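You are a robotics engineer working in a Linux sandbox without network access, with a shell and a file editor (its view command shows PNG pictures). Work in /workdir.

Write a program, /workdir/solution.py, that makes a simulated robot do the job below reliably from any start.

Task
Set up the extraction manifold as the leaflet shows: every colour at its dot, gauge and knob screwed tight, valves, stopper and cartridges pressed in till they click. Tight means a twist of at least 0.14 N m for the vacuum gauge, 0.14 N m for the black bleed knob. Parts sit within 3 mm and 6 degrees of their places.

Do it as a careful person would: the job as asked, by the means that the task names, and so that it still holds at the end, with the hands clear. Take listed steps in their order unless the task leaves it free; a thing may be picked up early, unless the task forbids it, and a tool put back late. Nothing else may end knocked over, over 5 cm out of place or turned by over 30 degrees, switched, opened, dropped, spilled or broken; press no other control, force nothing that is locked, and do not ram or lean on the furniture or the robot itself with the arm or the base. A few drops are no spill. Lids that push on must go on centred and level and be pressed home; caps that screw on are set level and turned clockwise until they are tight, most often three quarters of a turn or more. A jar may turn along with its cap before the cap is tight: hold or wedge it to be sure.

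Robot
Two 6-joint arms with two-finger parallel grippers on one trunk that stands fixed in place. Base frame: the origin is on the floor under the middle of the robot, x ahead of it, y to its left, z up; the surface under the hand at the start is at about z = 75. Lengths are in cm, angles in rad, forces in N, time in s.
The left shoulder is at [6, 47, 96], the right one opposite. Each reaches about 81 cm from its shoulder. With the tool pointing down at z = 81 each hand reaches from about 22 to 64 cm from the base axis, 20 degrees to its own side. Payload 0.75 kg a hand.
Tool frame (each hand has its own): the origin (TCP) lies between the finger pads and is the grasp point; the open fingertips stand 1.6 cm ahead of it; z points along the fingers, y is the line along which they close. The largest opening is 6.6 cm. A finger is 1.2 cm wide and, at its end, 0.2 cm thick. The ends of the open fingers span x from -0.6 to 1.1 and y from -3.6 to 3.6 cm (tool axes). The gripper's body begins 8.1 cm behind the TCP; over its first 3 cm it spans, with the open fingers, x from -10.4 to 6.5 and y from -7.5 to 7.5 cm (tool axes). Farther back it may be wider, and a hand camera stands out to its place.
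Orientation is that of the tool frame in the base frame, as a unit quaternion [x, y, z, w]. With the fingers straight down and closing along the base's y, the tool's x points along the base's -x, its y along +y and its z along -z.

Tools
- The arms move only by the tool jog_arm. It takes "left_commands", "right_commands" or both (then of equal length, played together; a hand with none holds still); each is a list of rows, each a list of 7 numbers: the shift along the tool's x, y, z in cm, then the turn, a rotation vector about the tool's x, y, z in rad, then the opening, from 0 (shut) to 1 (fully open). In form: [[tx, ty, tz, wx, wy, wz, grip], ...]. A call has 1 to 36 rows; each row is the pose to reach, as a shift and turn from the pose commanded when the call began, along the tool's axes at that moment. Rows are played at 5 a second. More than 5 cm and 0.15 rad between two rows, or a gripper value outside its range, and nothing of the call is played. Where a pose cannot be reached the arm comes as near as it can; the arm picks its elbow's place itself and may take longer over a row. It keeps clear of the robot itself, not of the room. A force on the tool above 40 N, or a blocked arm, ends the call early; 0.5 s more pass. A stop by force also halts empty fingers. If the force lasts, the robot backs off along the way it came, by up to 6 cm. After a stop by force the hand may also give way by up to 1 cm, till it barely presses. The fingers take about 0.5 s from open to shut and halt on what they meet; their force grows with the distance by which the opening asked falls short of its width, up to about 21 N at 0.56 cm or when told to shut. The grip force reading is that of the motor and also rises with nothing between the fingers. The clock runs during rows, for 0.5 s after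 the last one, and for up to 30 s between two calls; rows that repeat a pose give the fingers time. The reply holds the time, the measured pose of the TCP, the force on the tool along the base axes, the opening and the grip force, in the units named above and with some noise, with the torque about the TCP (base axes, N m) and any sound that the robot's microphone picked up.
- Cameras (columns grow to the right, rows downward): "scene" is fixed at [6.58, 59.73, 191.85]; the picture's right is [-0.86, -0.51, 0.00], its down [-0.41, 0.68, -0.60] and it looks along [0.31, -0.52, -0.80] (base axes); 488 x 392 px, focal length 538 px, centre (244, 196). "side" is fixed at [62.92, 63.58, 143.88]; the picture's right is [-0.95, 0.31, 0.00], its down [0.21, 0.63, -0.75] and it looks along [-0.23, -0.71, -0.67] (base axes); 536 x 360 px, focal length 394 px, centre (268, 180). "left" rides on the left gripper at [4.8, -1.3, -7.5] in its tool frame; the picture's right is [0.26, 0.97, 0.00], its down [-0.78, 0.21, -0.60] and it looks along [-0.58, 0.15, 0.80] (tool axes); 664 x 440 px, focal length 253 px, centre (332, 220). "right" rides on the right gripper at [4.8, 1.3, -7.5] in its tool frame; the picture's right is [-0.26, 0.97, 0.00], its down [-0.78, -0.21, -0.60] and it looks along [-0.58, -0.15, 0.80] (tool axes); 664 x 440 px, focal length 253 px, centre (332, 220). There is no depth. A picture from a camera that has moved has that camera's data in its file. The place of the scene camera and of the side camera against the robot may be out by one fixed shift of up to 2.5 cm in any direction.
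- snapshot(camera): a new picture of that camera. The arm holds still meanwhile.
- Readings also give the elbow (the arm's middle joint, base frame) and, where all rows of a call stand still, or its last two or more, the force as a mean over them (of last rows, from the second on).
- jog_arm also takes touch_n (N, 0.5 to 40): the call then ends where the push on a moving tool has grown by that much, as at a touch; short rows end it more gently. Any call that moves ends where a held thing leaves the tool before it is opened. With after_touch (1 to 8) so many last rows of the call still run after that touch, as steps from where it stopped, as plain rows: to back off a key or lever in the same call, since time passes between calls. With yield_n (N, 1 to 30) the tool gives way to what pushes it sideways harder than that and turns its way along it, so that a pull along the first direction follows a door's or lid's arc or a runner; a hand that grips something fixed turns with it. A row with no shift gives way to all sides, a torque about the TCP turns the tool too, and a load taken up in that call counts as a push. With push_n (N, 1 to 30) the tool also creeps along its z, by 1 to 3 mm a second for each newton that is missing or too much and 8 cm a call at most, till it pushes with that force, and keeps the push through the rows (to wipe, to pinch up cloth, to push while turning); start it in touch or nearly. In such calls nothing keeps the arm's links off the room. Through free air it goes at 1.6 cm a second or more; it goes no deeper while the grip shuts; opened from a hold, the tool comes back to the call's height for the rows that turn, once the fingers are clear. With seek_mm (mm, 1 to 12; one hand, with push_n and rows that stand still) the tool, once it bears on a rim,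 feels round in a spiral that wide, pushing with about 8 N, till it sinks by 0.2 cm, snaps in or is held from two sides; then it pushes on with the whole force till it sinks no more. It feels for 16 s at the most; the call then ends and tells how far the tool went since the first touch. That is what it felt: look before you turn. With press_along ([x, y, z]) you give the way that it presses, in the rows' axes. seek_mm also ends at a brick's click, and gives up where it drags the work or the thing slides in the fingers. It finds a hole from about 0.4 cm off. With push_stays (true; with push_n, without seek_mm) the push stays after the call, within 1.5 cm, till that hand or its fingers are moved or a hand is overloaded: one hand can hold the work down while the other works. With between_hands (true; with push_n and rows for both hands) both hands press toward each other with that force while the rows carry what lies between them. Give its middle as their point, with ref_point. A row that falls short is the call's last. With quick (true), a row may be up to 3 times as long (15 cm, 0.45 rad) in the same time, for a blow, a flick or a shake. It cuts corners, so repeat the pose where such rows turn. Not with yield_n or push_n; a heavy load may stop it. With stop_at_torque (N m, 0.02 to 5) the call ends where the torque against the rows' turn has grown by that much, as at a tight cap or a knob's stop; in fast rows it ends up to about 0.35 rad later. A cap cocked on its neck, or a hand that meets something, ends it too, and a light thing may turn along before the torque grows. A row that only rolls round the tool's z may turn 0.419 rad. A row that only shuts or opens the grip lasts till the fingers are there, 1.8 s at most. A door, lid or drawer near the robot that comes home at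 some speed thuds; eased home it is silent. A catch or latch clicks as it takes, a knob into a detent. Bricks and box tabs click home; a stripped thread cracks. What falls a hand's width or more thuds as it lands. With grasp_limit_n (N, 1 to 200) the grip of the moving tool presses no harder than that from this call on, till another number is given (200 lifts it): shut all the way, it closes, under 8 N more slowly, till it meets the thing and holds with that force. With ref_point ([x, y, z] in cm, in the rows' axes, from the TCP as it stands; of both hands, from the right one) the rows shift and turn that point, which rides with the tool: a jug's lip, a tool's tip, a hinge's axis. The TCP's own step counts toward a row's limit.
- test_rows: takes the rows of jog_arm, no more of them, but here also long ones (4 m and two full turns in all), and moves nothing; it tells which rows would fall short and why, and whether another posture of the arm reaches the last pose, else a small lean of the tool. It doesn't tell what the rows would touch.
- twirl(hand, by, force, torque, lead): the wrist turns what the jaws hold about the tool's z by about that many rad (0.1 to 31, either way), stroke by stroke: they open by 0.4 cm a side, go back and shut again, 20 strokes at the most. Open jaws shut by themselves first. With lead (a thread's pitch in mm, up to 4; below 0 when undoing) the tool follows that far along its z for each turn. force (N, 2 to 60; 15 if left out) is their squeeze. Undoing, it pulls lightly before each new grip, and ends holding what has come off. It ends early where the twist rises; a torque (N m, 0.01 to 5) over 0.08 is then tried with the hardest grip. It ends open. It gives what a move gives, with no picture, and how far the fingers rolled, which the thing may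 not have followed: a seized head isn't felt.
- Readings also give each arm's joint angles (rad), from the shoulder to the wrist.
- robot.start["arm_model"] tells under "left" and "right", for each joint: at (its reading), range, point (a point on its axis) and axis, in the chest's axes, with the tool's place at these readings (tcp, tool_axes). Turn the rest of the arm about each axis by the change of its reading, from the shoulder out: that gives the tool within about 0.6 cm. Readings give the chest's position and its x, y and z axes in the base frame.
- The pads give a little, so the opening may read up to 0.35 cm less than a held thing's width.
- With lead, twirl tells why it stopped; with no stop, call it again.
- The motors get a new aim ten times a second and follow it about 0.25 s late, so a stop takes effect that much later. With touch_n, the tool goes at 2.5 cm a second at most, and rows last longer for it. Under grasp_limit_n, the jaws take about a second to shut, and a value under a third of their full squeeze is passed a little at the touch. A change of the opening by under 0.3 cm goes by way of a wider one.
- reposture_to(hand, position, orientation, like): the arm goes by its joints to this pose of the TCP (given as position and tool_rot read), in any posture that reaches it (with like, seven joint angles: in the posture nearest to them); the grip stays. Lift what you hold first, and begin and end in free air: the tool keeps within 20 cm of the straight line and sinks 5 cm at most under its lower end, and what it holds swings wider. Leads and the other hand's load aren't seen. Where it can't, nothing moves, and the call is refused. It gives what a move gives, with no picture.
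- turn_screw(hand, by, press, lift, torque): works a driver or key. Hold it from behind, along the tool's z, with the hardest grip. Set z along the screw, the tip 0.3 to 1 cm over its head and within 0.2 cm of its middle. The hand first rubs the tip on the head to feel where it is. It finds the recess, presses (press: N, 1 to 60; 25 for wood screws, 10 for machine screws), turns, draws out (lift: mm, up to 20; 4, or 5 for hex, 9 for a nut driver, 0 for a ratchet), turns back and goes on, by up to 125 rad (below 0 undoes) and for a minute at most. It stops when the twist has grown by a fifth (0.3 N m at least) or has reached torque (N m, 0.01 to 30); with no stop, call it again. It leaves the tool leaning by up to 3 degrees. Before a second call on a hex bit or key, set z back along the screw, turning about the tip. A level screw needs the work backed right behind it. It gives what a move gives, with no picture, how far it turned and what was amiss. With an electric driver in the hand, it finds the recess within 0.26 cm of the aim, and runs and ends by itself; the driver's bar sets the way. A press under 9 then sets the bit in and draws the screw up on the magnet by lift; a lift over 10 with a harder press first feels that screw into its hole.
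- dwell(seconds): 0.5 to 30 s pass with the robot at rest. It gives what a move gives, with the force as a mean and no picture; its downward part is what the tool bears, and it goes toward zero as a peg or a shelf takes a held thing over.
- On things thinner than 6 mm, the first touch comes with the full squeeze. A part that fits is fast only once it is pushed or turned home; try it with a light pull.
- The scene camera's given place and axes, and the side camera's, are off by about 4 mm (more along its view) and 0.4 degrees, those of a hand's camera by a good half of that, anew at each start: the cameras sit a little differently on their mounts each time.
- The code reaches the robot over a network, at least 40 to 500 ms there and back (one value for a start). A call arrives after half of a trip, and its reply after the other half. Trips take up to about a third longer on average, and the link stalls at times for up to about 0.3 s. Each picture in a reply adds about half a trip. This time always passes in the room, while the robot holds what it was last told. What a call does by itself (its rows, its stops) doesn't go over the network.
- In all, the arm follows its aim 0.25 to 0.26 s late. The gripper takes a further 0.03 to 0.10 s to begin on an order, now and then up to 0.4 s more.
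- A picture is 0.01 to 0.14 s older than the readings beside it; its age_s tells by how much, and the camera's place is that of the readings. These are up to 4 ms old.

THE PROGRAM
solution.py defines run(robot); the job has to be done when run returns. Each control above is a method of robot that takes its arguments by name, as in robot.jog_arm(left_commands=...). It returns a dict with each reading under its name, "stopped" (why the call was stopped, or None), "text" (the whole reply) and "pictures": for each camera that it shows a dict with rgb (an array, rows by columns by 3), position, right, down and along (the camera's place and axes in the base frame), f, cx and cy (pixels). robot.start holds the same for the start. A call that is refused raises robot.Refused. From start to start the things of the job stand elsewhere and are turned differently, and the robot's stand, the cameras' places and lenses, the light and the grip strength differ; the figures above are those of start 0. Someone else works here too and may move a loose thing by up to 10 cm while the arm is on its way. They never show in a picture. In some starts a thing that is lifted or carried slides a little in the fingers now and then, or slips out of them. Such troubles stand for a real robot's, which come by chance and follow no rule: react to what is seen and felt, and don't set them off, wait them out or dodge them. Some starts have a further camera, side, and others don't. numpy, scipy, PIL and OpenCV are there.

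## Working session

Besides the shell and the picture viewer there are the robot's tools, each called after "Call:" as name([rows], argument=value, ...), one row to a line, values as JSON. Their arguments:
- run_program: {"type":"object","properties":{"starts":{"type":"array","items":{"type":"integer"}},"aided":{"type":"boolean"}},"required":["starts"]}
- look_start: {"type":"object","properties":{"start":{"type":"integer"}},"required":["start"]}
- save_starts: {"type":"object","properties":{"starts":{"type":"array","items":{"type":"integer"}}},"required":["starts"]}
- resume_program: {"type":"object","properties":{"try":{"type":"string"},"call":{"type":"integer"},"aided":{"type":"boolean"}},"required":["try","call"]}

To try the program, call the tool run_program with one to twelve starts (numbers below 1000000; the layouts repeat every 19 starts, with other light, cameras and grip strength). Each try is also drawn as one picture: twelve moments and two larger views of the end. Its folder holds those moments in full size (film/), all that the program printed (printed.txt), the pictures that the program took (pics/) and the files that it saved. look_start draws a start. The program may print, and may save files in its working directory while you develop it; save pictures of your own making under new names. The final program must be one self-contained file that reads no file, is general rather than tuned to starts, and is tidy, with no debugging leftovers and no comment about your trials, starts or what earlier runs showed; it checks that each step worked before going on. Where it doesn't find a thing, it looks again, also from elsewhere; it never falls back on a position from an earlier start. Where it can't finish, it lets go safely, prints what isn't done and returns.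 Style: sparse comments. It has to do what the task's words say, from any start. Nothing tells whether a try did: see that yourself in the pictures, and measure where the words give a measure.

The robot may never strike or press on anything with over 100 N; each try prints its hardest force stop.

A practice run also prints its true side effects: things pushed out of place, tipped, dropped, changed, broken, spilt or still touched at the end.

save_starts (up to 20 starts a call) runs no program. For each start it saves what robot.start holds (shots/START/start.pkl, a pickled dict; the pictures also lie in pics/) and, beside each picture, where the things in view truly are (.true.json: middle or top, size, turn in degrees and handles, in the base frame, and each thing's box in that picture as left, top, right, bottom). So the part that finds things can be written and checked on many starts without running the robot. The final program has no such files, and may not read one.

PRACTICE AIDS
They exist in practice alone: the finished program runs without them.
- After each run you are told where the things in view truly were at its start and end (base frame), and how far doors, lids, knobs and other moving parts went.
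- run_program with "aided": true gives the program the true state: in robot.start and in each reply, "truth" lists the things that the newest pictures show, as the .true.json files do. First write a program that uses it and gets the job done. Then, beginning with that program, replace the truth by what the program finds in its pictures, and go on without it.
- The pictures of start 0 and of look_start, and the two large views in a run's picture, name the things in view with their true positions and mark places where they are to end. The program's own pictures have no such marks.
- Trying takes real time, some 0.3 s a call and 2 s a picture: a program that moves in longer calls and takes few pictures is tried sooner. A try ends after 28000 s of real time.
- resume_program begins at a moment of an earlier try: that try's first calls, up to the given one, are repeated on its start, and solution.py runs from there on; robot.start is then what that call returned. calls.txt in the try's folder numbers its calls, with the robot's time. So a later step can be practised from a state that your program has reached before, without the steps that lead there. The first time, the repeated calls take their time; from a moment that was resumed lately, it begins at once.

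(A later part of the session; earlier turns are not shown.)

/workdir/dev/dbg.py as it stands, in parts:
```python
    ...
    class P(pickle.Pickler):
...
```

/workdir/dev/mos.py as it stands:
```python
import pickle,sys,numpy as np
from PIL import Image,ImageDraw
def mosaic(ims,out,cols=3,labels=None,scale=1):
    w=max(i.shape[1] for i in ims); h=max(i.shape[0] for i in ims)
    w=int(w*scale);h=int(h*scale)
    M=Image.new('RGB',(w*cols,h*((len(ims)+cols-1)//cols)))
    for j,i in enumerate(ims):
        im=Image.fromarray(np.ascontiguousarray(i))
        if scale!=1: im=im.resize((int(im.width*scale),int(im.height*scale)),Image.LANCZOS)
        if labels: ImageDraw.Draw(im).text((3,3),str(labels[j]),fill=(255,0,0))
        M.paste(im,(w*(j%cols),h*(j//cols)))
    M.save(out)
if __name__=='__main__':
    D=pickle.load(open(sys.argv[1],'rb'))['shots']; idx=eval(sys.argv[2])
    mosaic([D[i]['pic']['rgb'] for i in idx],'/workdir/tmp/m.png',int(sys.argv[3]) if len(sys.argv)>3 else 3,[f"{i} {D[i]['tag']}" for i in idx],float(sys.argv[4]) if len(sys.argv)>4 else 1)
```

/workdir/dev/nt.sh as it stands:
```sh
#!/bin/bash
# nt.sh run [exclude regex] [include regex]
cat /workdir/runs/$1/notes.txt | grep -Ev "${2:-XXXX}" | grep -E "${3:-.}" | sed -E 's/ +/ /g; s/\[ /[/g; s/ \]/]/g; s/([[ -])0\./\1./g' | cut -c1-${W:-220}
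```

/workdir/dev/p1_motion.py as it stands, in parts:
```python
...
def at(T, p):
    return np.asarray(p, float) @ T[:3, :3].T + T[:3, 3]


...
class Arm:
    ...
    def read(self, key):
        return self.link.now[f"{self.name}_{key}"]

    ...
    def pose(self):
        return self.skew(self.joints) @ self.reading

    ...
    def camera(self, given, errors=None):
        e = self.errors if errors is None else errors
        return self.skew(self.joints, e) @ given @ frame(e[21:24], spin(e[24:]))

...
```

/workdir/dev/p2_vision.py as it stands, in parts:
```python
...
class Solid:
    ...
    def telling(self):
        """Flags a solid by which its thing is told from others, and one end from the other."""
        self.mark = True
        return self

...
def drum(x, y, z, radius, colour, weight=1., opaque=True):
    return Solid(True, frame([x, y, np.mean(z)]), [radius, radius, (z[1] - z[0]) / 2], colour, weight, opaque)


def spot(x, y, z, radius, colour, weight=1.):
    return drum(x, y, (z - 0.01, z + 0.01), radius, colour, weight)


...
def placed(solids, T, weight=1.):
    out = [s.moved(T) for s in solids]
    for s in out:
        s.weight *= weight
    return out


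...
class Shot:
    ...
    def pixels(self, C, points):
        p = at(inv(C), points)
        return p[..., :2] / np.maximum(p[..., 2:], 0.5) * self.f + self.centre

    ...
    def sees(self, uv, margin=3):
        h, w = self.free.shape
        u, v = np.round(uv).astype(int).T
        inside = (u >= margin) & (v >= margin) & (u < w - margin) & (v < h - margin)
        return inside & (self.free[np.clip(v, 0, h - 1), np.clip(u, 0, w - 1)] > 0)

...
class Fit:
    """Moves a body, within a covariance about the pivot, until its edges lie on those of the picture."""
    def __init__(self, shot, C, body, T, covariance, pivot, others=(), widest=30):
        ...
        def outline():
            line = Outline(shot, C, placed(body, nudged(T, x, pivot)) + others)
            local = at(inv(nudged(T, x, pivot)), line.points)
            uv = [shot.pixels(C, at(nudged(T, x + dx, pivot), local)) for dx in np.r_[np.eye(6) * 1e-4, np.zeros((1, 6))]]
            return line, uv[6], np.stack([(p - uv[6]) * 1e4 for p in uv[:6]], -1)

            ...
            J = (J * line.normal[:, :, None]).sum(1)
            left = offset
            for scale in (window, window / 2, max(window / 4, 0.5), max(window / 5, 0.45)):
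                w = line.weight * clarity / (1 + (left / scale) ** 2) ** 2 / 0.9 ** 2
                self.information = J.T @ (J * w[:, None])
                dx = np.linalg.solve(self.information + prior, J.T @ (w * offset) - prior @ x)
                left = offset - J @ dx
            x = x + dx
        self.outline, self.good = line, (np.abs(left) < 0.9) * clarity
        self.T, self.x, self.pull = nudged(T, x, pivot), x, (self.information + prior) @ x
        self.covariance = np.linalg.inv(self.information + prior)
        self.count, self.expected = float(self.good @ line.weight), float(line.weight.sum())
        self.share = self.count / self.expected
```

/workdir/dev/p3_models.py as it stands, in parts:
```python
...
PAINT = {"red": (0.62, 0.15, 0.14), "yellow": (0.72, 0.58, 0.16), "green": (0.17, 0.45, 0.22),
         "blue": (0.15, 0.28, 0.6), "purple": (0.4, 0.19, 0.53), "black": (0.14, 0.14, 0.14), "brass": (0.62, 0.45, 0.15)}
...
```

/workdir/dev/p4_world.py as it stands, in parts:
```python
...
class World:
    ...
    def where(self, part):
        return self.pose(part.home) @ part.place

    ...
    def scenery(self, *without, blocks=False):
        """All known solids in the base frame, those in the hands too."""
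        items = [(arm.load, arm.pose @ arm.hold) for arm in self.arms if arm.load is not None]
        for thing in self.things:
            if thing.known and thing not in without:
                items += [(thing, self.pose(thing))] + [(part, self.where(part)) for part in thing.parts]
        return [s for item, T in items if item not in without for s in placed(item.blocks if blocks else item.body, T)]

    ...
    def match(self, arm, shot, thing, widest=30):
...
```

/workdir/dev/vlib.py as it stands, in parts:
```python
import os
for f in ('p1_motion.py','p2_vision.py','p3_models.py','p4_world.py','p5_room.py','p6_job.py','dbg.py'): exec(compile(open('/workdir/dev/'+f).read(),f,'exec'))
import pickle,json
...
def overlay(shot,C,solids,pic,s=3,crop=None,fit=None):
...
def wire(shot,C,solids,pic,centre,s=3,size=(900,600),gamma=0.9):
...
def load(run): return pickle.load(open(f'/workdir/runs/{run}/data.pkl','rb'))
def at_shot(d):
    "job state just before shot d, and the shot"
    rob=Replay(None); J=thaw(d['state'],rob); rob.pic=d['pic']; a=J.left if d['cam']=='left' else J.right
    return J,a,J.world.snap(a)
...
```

```bash
cd /workdir/dev; ./nt.sh 019_start0 "File|\^"
```

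```text
413/1 look right ['cha-']
415/2 look right ['cha-']
415/2 bring .69 194 [-.13 -.07 .03 -. -. -.01]
416/2 miss [-.08 -.02 .88] [-.01 -.02 .79]
417/2 down [.03 -.04 -.18 -. . -.] 2.76
418/2 down [-.08 -.13 -.19 -.01 . .] 2.76
422/3 look right ['lid+', 'cha-'] [25.88 -1.9 1.59]
424/4 look right ['lid+', 'cha+'] [25.81 -1.87 1.59] [26.14 -1.86 1.58]
426/5 look right ['lid+', 'cha-'] [25.85 -1.87 1.59]
428/6 look right ['lid+', 'cha-'] [25.9 -1.87 1.59]
428/6 == checkpoint 428 lid t=657.7
428/6 pick stopper 1.1 .14 .27 1.22
431/7 look right ['val+'] [57.55 -33.46 -.]
431/7 locate stopper 1.0 8 [-1.9 . .8] [. .]
433/8 look right ['val+'] [57.55 -33.46 -.]
433/8 locate stopper 1.0 12 [-1.88 -. .8] [-. .]
434/8 at [-.12 -.06 -.04]
435/8 close 1.4 1.27 21.1
437/9 look right []
437/9 hold .91 9 [-.03 -.09 -.01 . -. -.] 1.27
439/10 look right ['lid+'] [25.89 -1.91 1.59]
439/10 bring 1.0 15 [-.01 .05 .01 . -. -.]
441/11 look right ['lid+'] [25.9 -1.91 1.59]
441/11 bring 1.0 15 [-.02 -.03 -.02 -. . -.]
442/11 miss [.17 -.12 .31]
443/11 miss [.13 . -.01]
444/11 miss [-.08 .25 .72]
445/11 == checkpoint 445 over stopper t=681.2
446/11 entered [-.03 -.23 -.38]
447/12 look right ['lid+'] [25.93 -1.87 1.59]
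448/12 pressed 5 [-.1 -.09 -.83] [-.1, 5.3, 6.6]
449/12 >> jog_arm heard: snap
449/12 pressed 10 [-.03 -.06 -.93] [6.0, 17.6, 17.0]
450/12 pressed 15 [-.1 -.03 -.99] [-1.5, -1.8, 10.3]
451/12 pressed 20 [-.24 -.01 -1.23] [2.7, 8.8, 17.5]
452/12 pressed 25 [-.56 .17 -2.06] [2.4, 7.5, 20.1]
453/13 look right ['lid+'] [25.93 -1.89 1.59]
455/13 let go [-.58 .16 -2.05]
457/14 look right ['lid+'] [25.9 -1.9 1.59]
457/14 placed .2 3 [. . -2.05]
457/14 == checkpoint 457 stopper t=691.4
457/14 pick purple valve .0 .0 .25 1.19
460/15 look right ['val+'] [57.56 -33.44 -.]
460/15 locate purple valve .94 23 [1.91 -. .8] [-. .]
462/16 look right ['val+'] [57.56 -33.44 -.]
462/16 locate purple valve .91 39 [1.92 .01 .79] [-. .]
463/16 at [.01 .19 .12]
464/16 close 1.62 1.49 21.1
466/17 look right []
466/17 hold .79 23 [.04 .06 .01 . -.01 .] 1.49
468/18 look right ['lid+'] [25.89 -1.91 1.59]
468/18 bring .78 22 [-.1 .02 -.01 -.01 . -.]
470/19 look right ['lid+'] [25.88 -1.91 1.59]
470/19 bring .76 20 [.02 -.02 . -.01 . .]
471/19 miss [-.02 .11 .38]
472/19 miss [.19 -.02 1.1]
473/19 miss [-.1 .05 .01]
474/19 == checkpoint 474 over purple valve t=716.8
475/19 entered [-.02 -.14 -.35]
476/20 look right ['lid+'] [25.98 -1.89 1.59]
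477/20 pressed 5 [-.03 -.02 -.36] [2.9, 3.2, 13.0]
478/20 >> jog_arm heard: snap
478/20 pressed 10 [-.09 .01 -.85] [-2.5, -8.2, 10.7]
479/20 pressed 15 [-.1 .03 -1.02] [7.2, 12.6, 21.1]
480/20 pressed 20 [-.2 .06 -1.24] [6.5, 10.8, 20.5]
481/20 pressed 25 [-.44 .16 -1.93] [6.7, 11.8, 20.8]
482/21 look right ['lid+'] [25.96 -1.88 1.58]
484/21 let go [-.65 .28 -2.22]
486/22 look right ['lid+'] [25.93 -1.89 1.58]
486/22 placed .37 15 [. . -2.22]
486/22 == checkpoint 486 valve t=726.2
```

```bash
cd /workdir/dev; cat > t12.py <<'E'
from vlib import *
D=load('019_start0')['shots']; ims=[]
for i in (2,3,4,5,11,13):
    J,a,s=at_shot(D[i]); W=J.world
    fit=W.match(a,s,W.lid); print(fit.share,fit.count,fit.x,W.bench)
    ims.append(overlay(s,a.camera(s.T),None,D[i]['pic'],1,None,fit))
mosaic(ims,'/workdir/tmp/m.png',2)
E
python t12.py
```

```text
0.9153420758235552 161.88143088502164 [-0.07 -0.14 -0.38 -0.01  0.    0.  ] 74.83482893724812
0.7740627323405206 135.45588735520164 [-0.15 -0.05 -0.32 -0.    0.01 -0.  ] 74.84886276818142
0.8083451768981006 181.93507361183464 [-0.01 -0.17 -0.31 -0.01  0.    0.  ] 74.84592860170225
0.8045862462033483 188.78156098482717 [ 0.07 -0.14 -0.31 -0.01  0.    0.  ] 74.83073720311938
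0.6999907628670261 101.36862710827525 [ 0.02  0.03 -0.13 -0.    0.    0.  ] 74.8443378547053
0.7011921483370419 105.85856521376425 [-0.05 -0.01 -0.06  0.    0.    0.  ] 74.85128811040575
```

View /workdir/tmp/m.png

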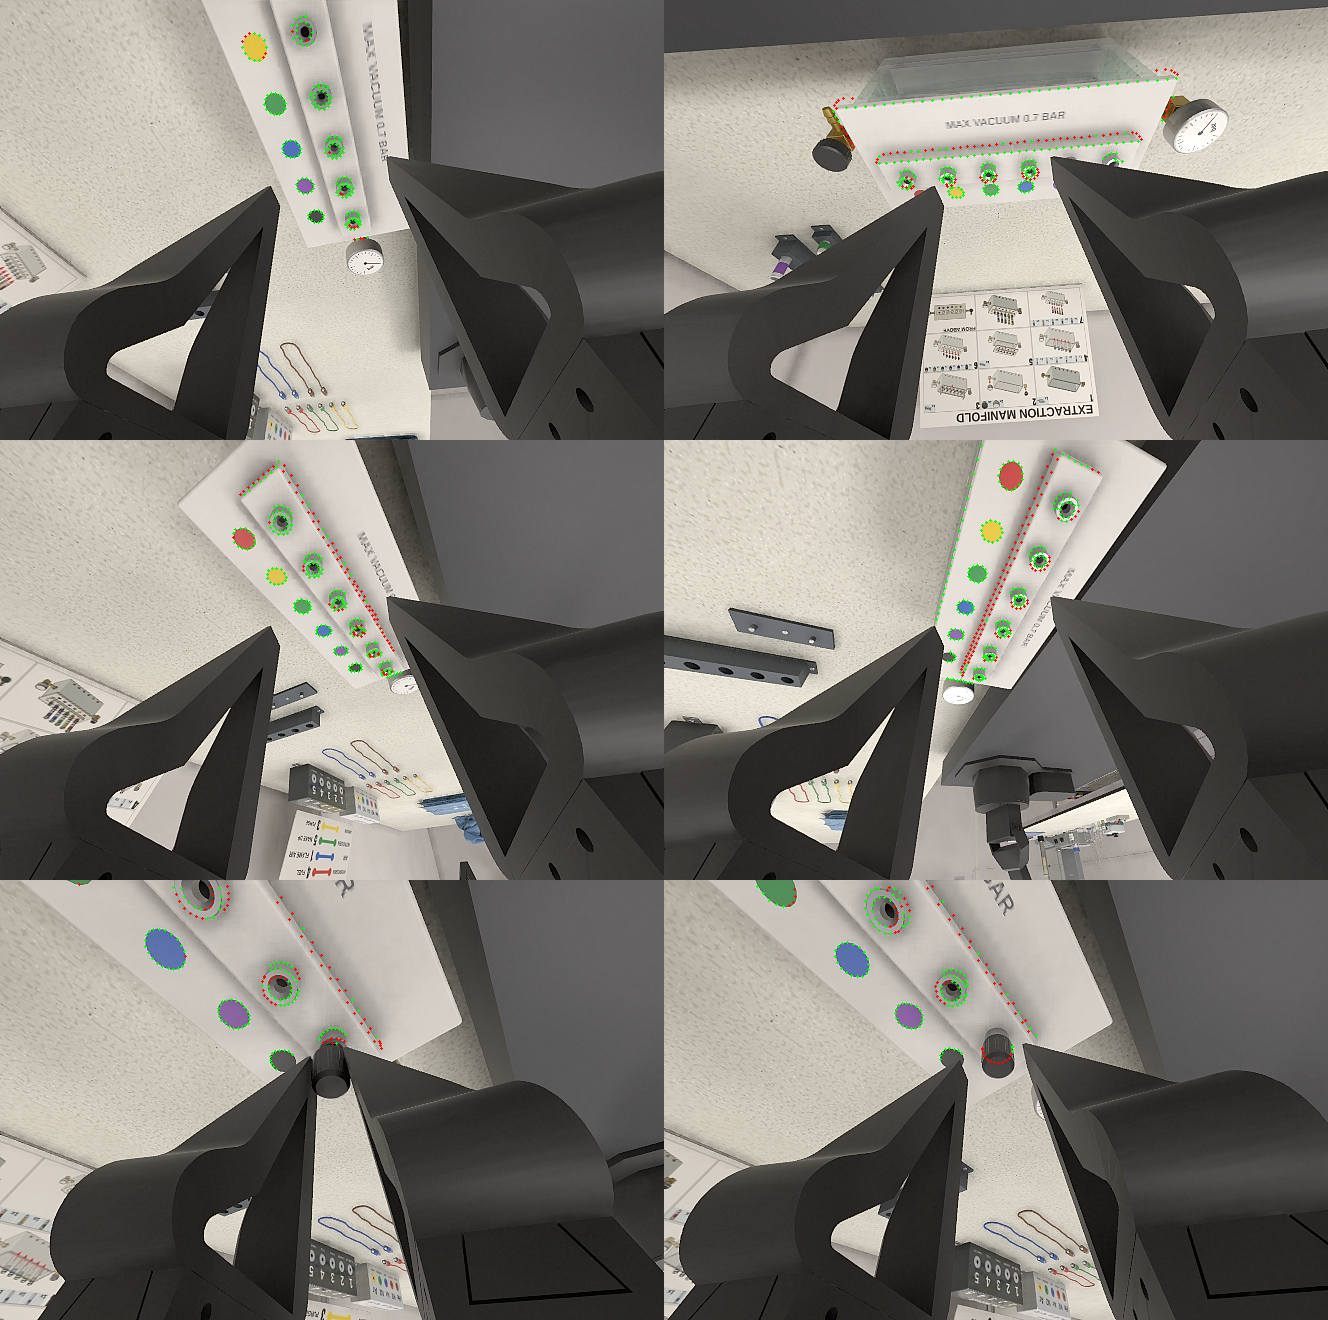

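```bash
cd /workdir/dev; cat > t12.py <<'E'
from vlib import *
ims=[]
def crop(run,i,f,s=5,size=(440,440),w=True):
    d=load(run)['shots'][i]; J,a,sh=at_shot(d); W=J.world
    solids,c=f(J,W,a)
    ims.append(wire(sh,a.camera(sh.T),solids if w else [],d['pic'],c,s,size,0.8))
part=lambda n,z=2:(lambda J,W,a:(placed(W.parts[n].body,W.where(W.parts[n])),at(W.where(W.parts[n]),[0,0,z])))
held=lambda z:(lambda J,W,a:(placed(a.load.body,a.pose@a.hold),at(a.pose@a.hold,[0,0,z])))
crop('019_start0',3,part('gauge'),5,w=False)
crop('019_start0',3,part('knob'),5,w=False)
crop('019_start0',18,held(1.5),4,w=False)
crop('019_start0',21,lambda J,W,a:([],at(W.pose(W.lid),[4.8,0,3.5])),4,w=False)
crop('019_start0',10,held(1),4,w=False)
crop('019_start0',15,part('purple valve'),3,w=False)
crop('019_start0',15,part('red cartridge',4),3,w=False)
crop('019_start0',3,lambda J,W,a:([],at(W.pose(W.lid),[10,4,0])),4,w=False)
crop('016_start0',21,lambda J,W,a:([],at(W.pose(W.lid),[-9,-2,0])),2,w=False)
mosaic(ims,'/workdir/tmp/m.png',3)
E
python t12.py
```

```text
(no output)
```

View /workdir/tmp/m.png

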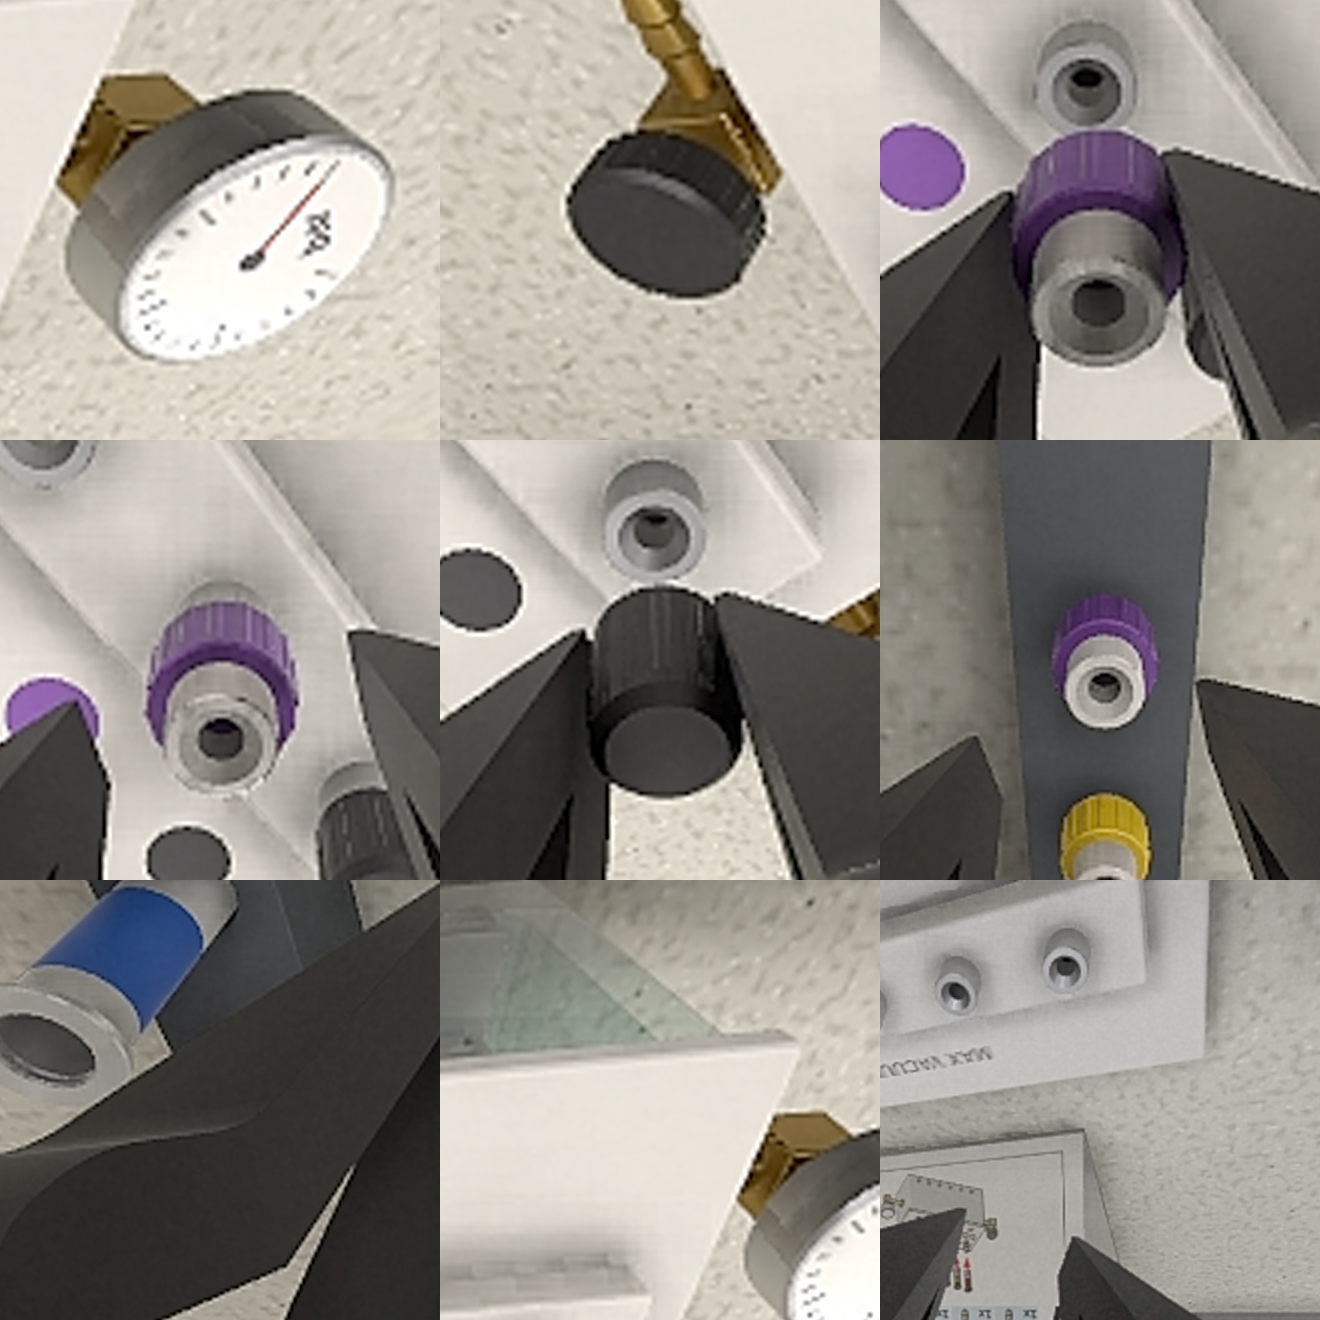

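```bash
cd /workdir/dev; python - <<'E'
s=open('p2_vision.py').read()
s=s.replace("        self.outline, self.good = line,","        self.left, self.clarity = left, clarity  #D\n        self.outline, self.good = line,")
open('p2_vision.py','w').write(s)
E
cat > tune.py <<'E'
from vlib import *
from multiprocessing import Pool
import sys
def cases(runs,what):
    "what(J,W,a) -> (item,T) or None"
    out=[]
    for run in runs:
        for i,d in enumerate(load(run)['shots']):
            if d['state'] is None: continue
            J,a,s=at_shot(d); W=J.world; C=a.camera(s.T)
            for item,T,rng in what(J,W,a):
                c=at(T,[0,0,2]); uv=s.pixels(C,c)
                if rng[0]<np.linalg.norm(c-C[:3,3])<rng[1] and (c-C[:3,3])@C[:3,2]>3 and s.sees(uv[None],15)[0]:
                    out.append(dict(run=run,i=i,s=s,C=C,T=T,others=W.scenery(item),pic=d['pic'],item=item))
    return out
def fit(c,body,sp):
    return Fit(c['s'],c['C'],body,c['T'],np.diag(np.square(sp)),at(c['T'],[0,0,2]),c['others'])
def score(c,body,sp):
    f=fit(c,body,sp)
    if not f.count: return 0
    return float((f.outline.weight*f.clarity*np.exp(-(f.left/0.6)**2)).sum()/f.expected)
G={}
def _s(p): return np.mean([score(c,G['make'](p,c),G['sp']) for c in G['cs']])
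def tune(cs,make,p,sp,steps=(0.08,0.04,0.02),free=None):
    G.update(cs=cs,make=make,sp=sp)
    with Pool(2) as P:
        best=_s(p); print('start',round(best,3),len(cs))
        for h in steps:
            for k in free or p:
                for _ in range(4):
                    qs=[{**p,k:round(p[k]+d,3)} for d in (h,-h)]; r=P.map(_s,qs)
                    if max(r)>best+0.001: best=max(r); p=qs[int(np.argmax(r))]
                    else: break
            print(h,round(best,3),p)
    return p
def show(cs,make,p,sp,s=3,size=(440,440),n=9):
    ims=[]
    for c in cs[::max(1,len(cs)//n)][:n]:
        f=fit(c,make(p,c),sp); print(c['run'],c['i'],round(f.share,2),round(f.count),f.x if f.count else None)
        if f.count: ims.append(overlay(c['s'],c['C'],None,c['pic'],s,size,f))
    mosaic(ims,'/workdir/tmp/m.png',3)
def parts(kind,rng=(5,22),held=True):
    def what(J,W,a):
        out=[(p,W.where(p),rng) for p in W.parts.values() if p.kind==kind and p.home is not None and p.home.known]
        if held and isinstance(a.load,Part) and a.load.kind==kind: out.append((a.load,a.pose@a.hold,rng))
        return out
    return what
E
cat > t12.py <<'E'
from tune import *
cs=cases(['014_start0','013_start0','019_start0'],parts('gauge',(5,26)))
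print([(c['run'][:3],c['i']) for c in cs])
cs=cs[::max(1,len(cs)//14)]
def make(p,c): return [drum(0,0,(p['z0'],3.28-p['ch']),p['r'],(p['c'],)*3),spot(0,0,3.28,p['rd'],(0.85,0.85,0.87)).telling(),spot(0,0,3.28+p['zh'],p['rh'],(0.3,0.3,0.3))]
sp=[.3,.3,.3,.03,.03,.001]
p=tune(cs,make,dict(z0=1.5,ch=0.1,r=2.08,rd=2.0,zh=0.04,rh=0.15,c=0.4),sp)
show(cs,make,p,sp)
E
time python t12.py
```

```text
[('014', 17), ('014', 27), ('014', 28), ('014', 40), ('014', 41), ('014', 42), ('014', 42), ('014', 43), ('014', 44), ('014', 45), ('014', 46), ('014', 47), ('014', 48), ('014', 49), ('014', 62), ('014', 63), ('019', 1)]
start 0.457 17
0.08 0.525 {'z0': 1.34, 'ch': 0.02, 'r': 2.08, 'rd': 2.0, 'zh': -0.04, 'rh': 0.15, 'c': 0.4}
0.04 0.55 {'z0': 1.34, 'ch': 0.02, 'r': 2.04, 'rd': 1.96, 'zh': -0.04, 'rh': 0.15, 'c': 0.4}
0.02 0.552 {'z0': 1.36, 'ch': 0.02, 'r': 2.04, 'rd': 1.96, 'zh': -0.04, 'rh': 0.15, 'c': 0.4}
014_start0 17 1.0 16 [ 0.01 -0.01  0.04  0.    0.01 -0.  ]
014_start0 27 0.94 17 [-0.06 -0.01 -0.03 -0.   -0.01 -0.  ]
014_start0 28 0.93 13 [-0.01  0.01 -0.03  0.   -0.01 -0.  ]
014_start0 40 0.99 17 [ 0.    0.07 -0.01  0.    0.    0.  ]
014_start0 41 0.72 23 [-0.12  0.01  0.28  0.    0.03 -0.  ]
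014_start0 42 0.37 10 [ 0.5  -0.23  0.22  0.01  0.01 -0.  ]
014_start0 42 0.53 13 [-0.17 -0.01  0.12 -0.01 -0.03  0.  ]
014_start0 43 0.82 23 [-0.07 -0.12  0.11 -0.02  0.03  0.  ]
014_start0 44 0.82 21 [-0.06 -0.05  0.16 -0.    0.02  0.  ]
real	0m10.854s
user	0m17.978s
sys	0m0.533s
```

View /workdir/tmp/m.png

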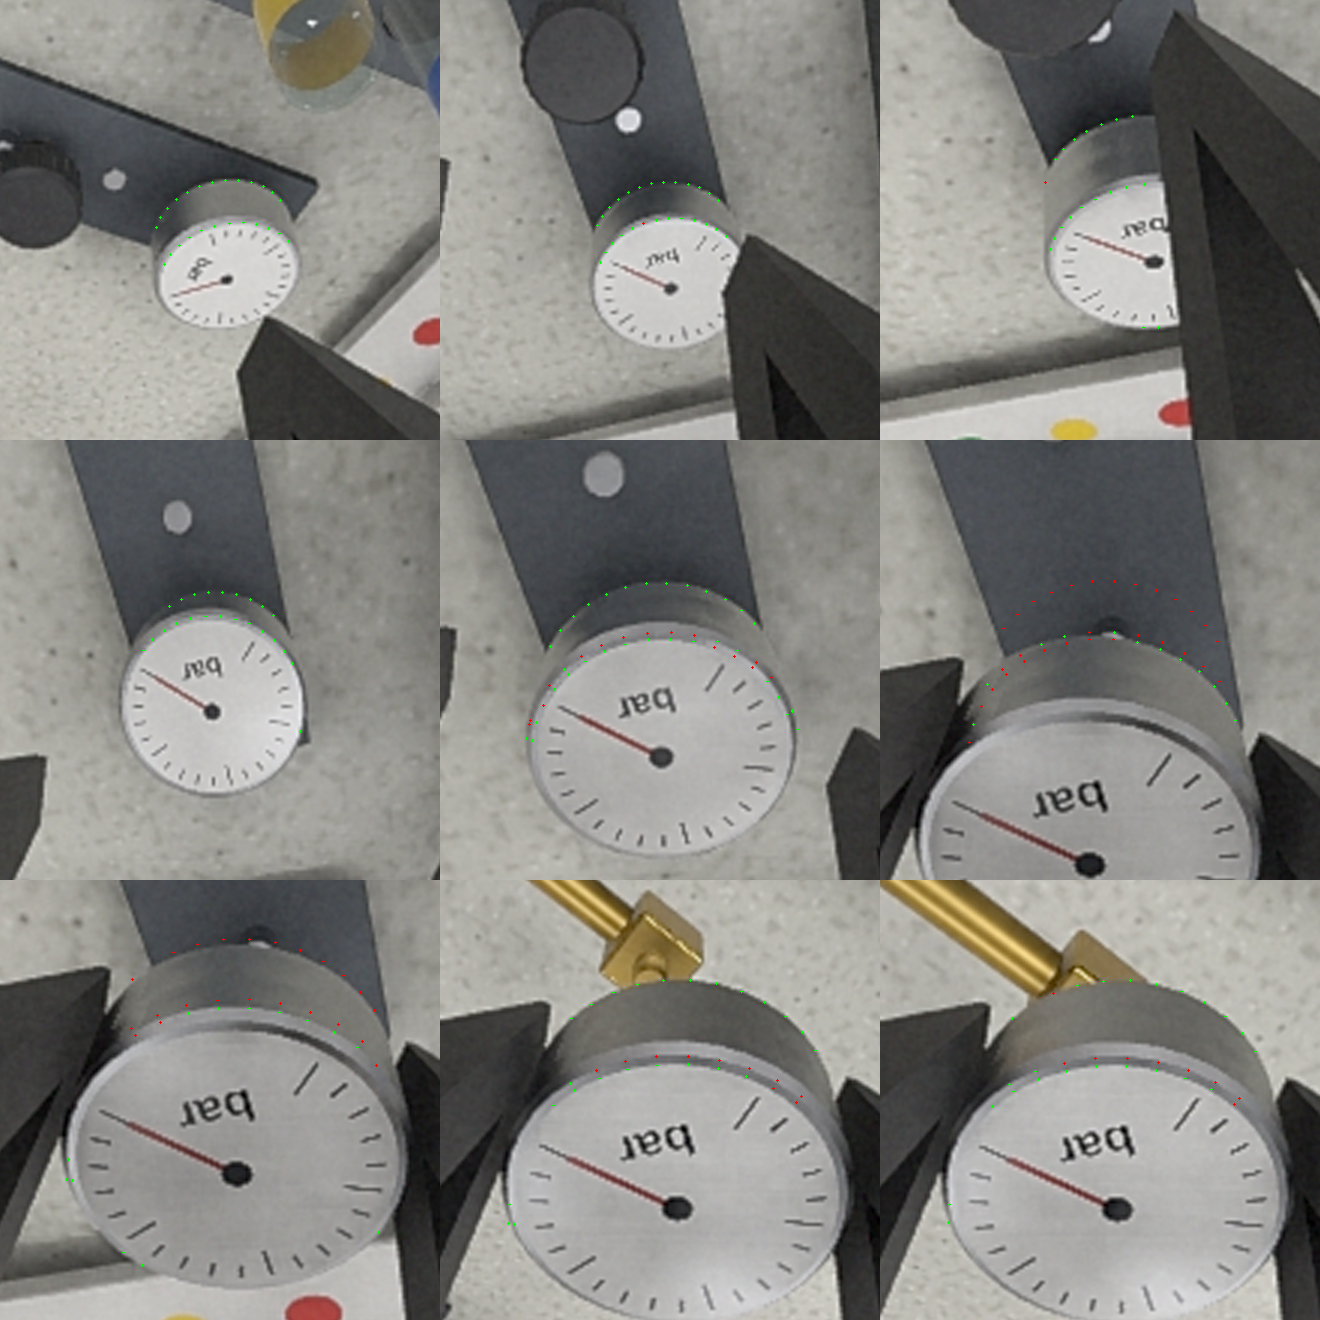

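```bash
cd /workdir/dev; cat > t12.py <<'E'
from tune import *
cs=cases(['014_start0','013_start0','019_start0'],parts('gauge',(5,26)))
cs=[c for c in cs if not (c['i']==42 and c['item'].home is not None)]
def make(p,c): return [drum(0,0,(p['z0'],3.28-p['ch']),p['r'],(0.42,)*3,0.5),spot(0,0,3.28,p['rd'],(0.75,0.75,0.77),0.5),spot(0,0,3.32,p['rh'],(0.2,0.2,0.2),2)]
sp=[.3,.3,.3,.02,.02,.001]
p=tune(cs,make,dict(z0=1.5,ch=0.1,r=2.08,rd=1.93,rh=0.13),sp,(0.06,0.03,0.015))
show(cs[3:],make,p,sp)
E
time python t12.py
```

```text
start 0.448 15
0.06 0.547 {'z0': 1.44, 'ch': 0.1, 'r': 2.08, 'rd': 1.93, 'rh': 0.19}
0.03 0.593 {'z0': 1.44, 'ch': 0.22, 'r': 2.11, 'rd': 1.93, 'rh': 0.19}
0.015 0.605 {'z0': 1.47, 'ch': 0.22, 'r': 2.11, 'rd': 1.93, 'rh': 0.175}
014_start0 40 0.85 36 [-0.03  0.02  0.12 -0.   -0.   -0.  ]
014_start0 41 0.68 29 [-0.   -0.03 -0.02  0.   -0.    0.  ]
014_start0 43 0.9 31 [ 0.05 -0.06 -0.14 -0.01  0.02  0.  ]
014_start0 44 0.91 32 [ 0.05  0.01 -0.08  0.    0.01  0.  ]
014_start0 45 0.85 34 [-0.14  0.25 -0.33 -0.01 -0.    0.  ]
014_start0 46 0.83 34 [-0.61  0.22 -0.23 -0.01 -0.   -0.  ]
014_start0 47 0.81 33 [-0.58  0.33 -0.26 -0.01 -0.    0.  ]
014_start0 48 0.83 35 [-0.65  0.16 -0.26 -0.01 -0.01  0.  ]
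014_start0 49 0.74 34 [-0.53  0.48 -0.3  -0.   -0.    0.  ]
real	0m8.318s
user	0m13.417s
sys	0m0.385s
```

View /workdir/tmp/m.png

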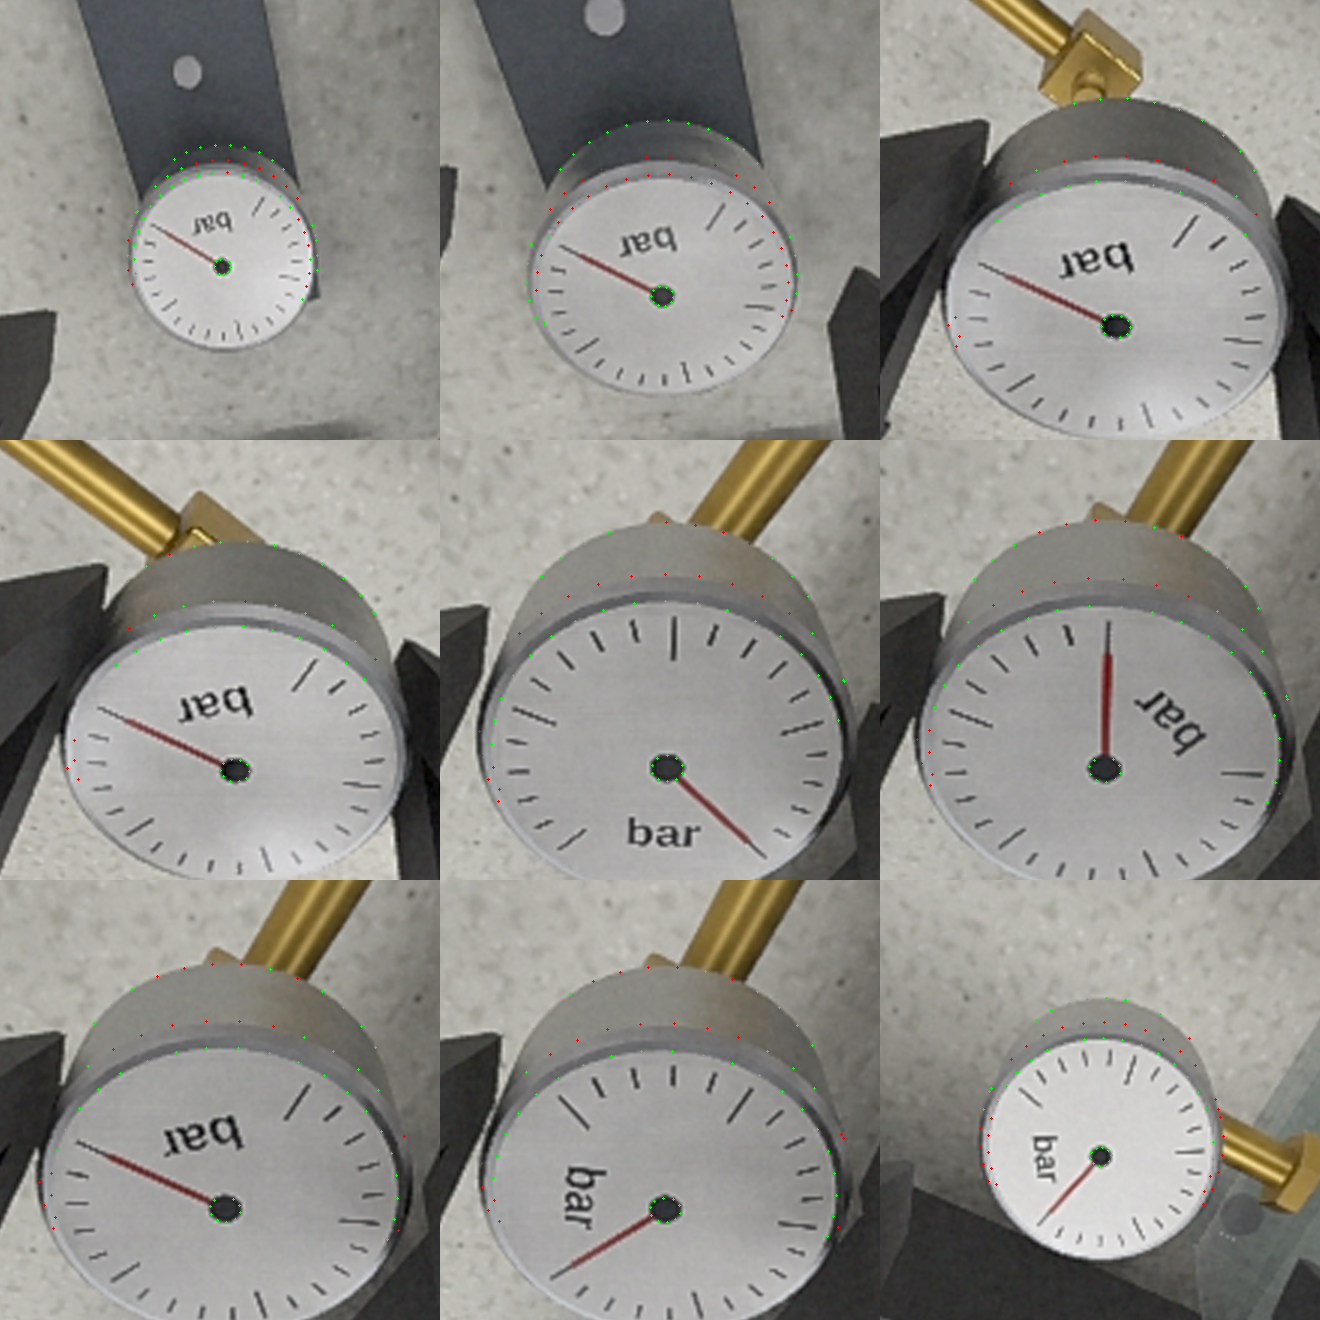

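```bash
cd /workdir/dev; cat > t12.py <<'E'
from tune import *
sp=[.3,.3,.3,.02,.02,.001]
ims=[]
def sh(cs,make,p,n=3,s=3):
    cs=sorted(cs,key=lambda c:np.linalg.norm(c['T'][:3,3]-c['C'][:3,3]))
    for c in cs[::max(1,len(cs)//(2*n))][:n]:
        f=fit(c,make(p,c),sp); print(c['run'],c['i'],round(f.share,2),round(f.count),f.x if f.count else None)
        if f.count: ims.append(overlay(c['s'],c['C'],None,c['pic'],s,(330,330),f))
paint=lambda c:np.array(PAINT[c['item'].colour or 'black'])
cs=[c for c in cases(['019_start0','014_start0'],parts('valve',(5,17))) if c['i']!=21]
def make(p,c): return [drum(0,0,(p['z0'],p['z1']),p['r'],paint(c)),drum(0,0,(p['z1'],3.17),p['rt'],(0.66,0.66,0.66)),spot(0,0,3.17,p['rf'],(0.4,0.4,0.4),0.5)]
p=tune(cs,make,dict(z0=1.22,z1=2.36,r=.81,rt=.58,rf=.4),sp,(0.05,0.02)); sh(cs,make,p,4)
cs=[c for c in cases(['019_start0','014_start0'],parts('stopper',(5,20))) if c['i']<12]
def make(p,c): return [drum(0,0,(p['z0'],p['z1']),p['r'],paint(c)),drum(0,0,(p['z1'],2.31),p['rt'],paint(c))]
p=tune(cs,make,dict(z0=.8,z1=2.15,r=.7,rt=.58),sp,(0.05,0.02)); sh(cs,make,p,4)
cs=cases(['019_start0','014_start0'],parts('cartridge',(5,22)))[:16]
def make(p,c): 
    pl=(0.66,0.66,0.66)
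    return [drum(0, 0, (1.2, p['z0']), p['r'], pl), drum(0, 0, (p['z0'], p['z1']), p['r'], paint(c)),drum(0, 0, (p['z1'], p['zf']), p['r'], pl), drum(0, 0, (p['zf'], 6.68), p['rf'], (0.7, 0.7, 0.7)),spot(0, 0, 6.68, p['rh'], (0.35, 0.35, 0.35))]
p=tune(cs,make,dict(z0=3.92,z1=5.9,r=.79,zf=6.6,rf=1.05,rh=.62),sp,(0.05,0.02)); sh(cs,make,p,4)
cs=cases(['015_start0','016_start0'],lambda J,W,a:[(a.load,a.pose@a.hold,(5,30))] if isinstance(a.load,Part) else [])[::2]
def make(p,c): return [drum(0,0,(p['z0'],p['z1']),p['r'],paint(c)*.85),drum(0,0,(p['zb'],8.8),p['rg'],(0.78, 0.86, 0.84),0.6,False)]
p=tune(cs,make,dict(z0=6.16,z1=7.95,r=.8,rg=.79,zb=.6),sp,(0.05,0.02)); sh(cs,make,p,4,2)
mosaic(ims,'/workdir/tmp/m.png',4)
E
time python t12.py
```

```text
start 0.64 14
0.05 0.647 {'z0': 1.22, 'z1': 2.41, 'r': 0.81, 'rt': 0.58, 'rf': 0.4}
0.02 0.684 {'z0': 1.24, 'z1': 2.41, 'r': 0.81, 'rt': 0.58, 'rf': 0.42}
019_start0 19 0.68 25 [ 0.04  0.04 -0.13 -0.    0.    0.  ]
019_start0 20 0.58 26 [ 0.28  0.6   0.41  0.   -0.    0.  ]
019_start0 18 0.76 25 [ 0.03 -0.   -0.1  -0.    0.    0.  ]
019_start0 17 0.78 28 [-0.1   0.04 -0.11 -0.    0.    0.  ]
start 0.63 7
0.05 0.75 {'z0': 0.65, 'z1': 2.2, 'r': 0.7, 'rt': 0.53}
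0.02 0.774 {'z0': 0.71, 'z1': 2.22, 'r': 0.7, 'rt': 0.53}
019_start0 8 0.91 9 [ 0.07 -0.09  0.08  0.   -0.    0.  ]
019_start0 9 1.0 15 [-0.01  0.07  0.07  0.    0.    0.  ]
019_start0 11 0.83 10 [ 0.01  0.04  0.07 -0.   -0.   -0.  ]
019_start0 10 1.0 14 [-0.02 -0.03  0.06 -0.    0.   -0.  ]
start 0.813 14
0.05 0.813 {'z0': 3.92, 'z1': 5.9, 'r': 0.79, 'zf': 6.6, 'rf': 1.05, 'rh': 0.62}
0.02 0.813 {'z0': 3.92, 'z1': 5.9, 'r': 0.79, 'zf': 6.6, 'rf': 1.05, 'rh': 0.62}
019_start0 7 0.94 78 [ 0.   -0.   -0.03  0.01  0.    0.  ]
019_start0 8 0.96 72 [-0.   -0.01 -0.04  0.01  0.01  0.  ]
019_start0 15 0.94 64 [ 0.01  0.02 -0.05  0.01  0.   -0.  ]
019_start0 16 0.97 61 [ 0.02 -0.05 -0.03  0.    0.   -0.  ]
start 0.703 10
0.05 0.745 {'z0': 6.11, 'z1': 8.0, 'r': 0.8, 'rg': 0.79, 'zb': 0.65}
0.02 0.762 {'z0': 6.15, 'z1': 8.0, 'r': 0.8, 'rg': 0.79, 'zb': 0.65}
016_start0 4 0.78 21 [ 0.04 -0.14 -0.18  0.    0.   -0.  ]
016_start0 2 0.99 28 [-0.01 -0.07 -0.12 -0.    0.    0.  ]
015_start0 4 0.87 25 [ 0.01 -0.06 -0.12  0.   -0.   -0.  ]
015_start0 2 0.93 19 [ 0.04  0.09 -0.09 -0.    0.    0.  ]
real	0m20.389s
user	0m32.813s
sys	0m0.999s
```

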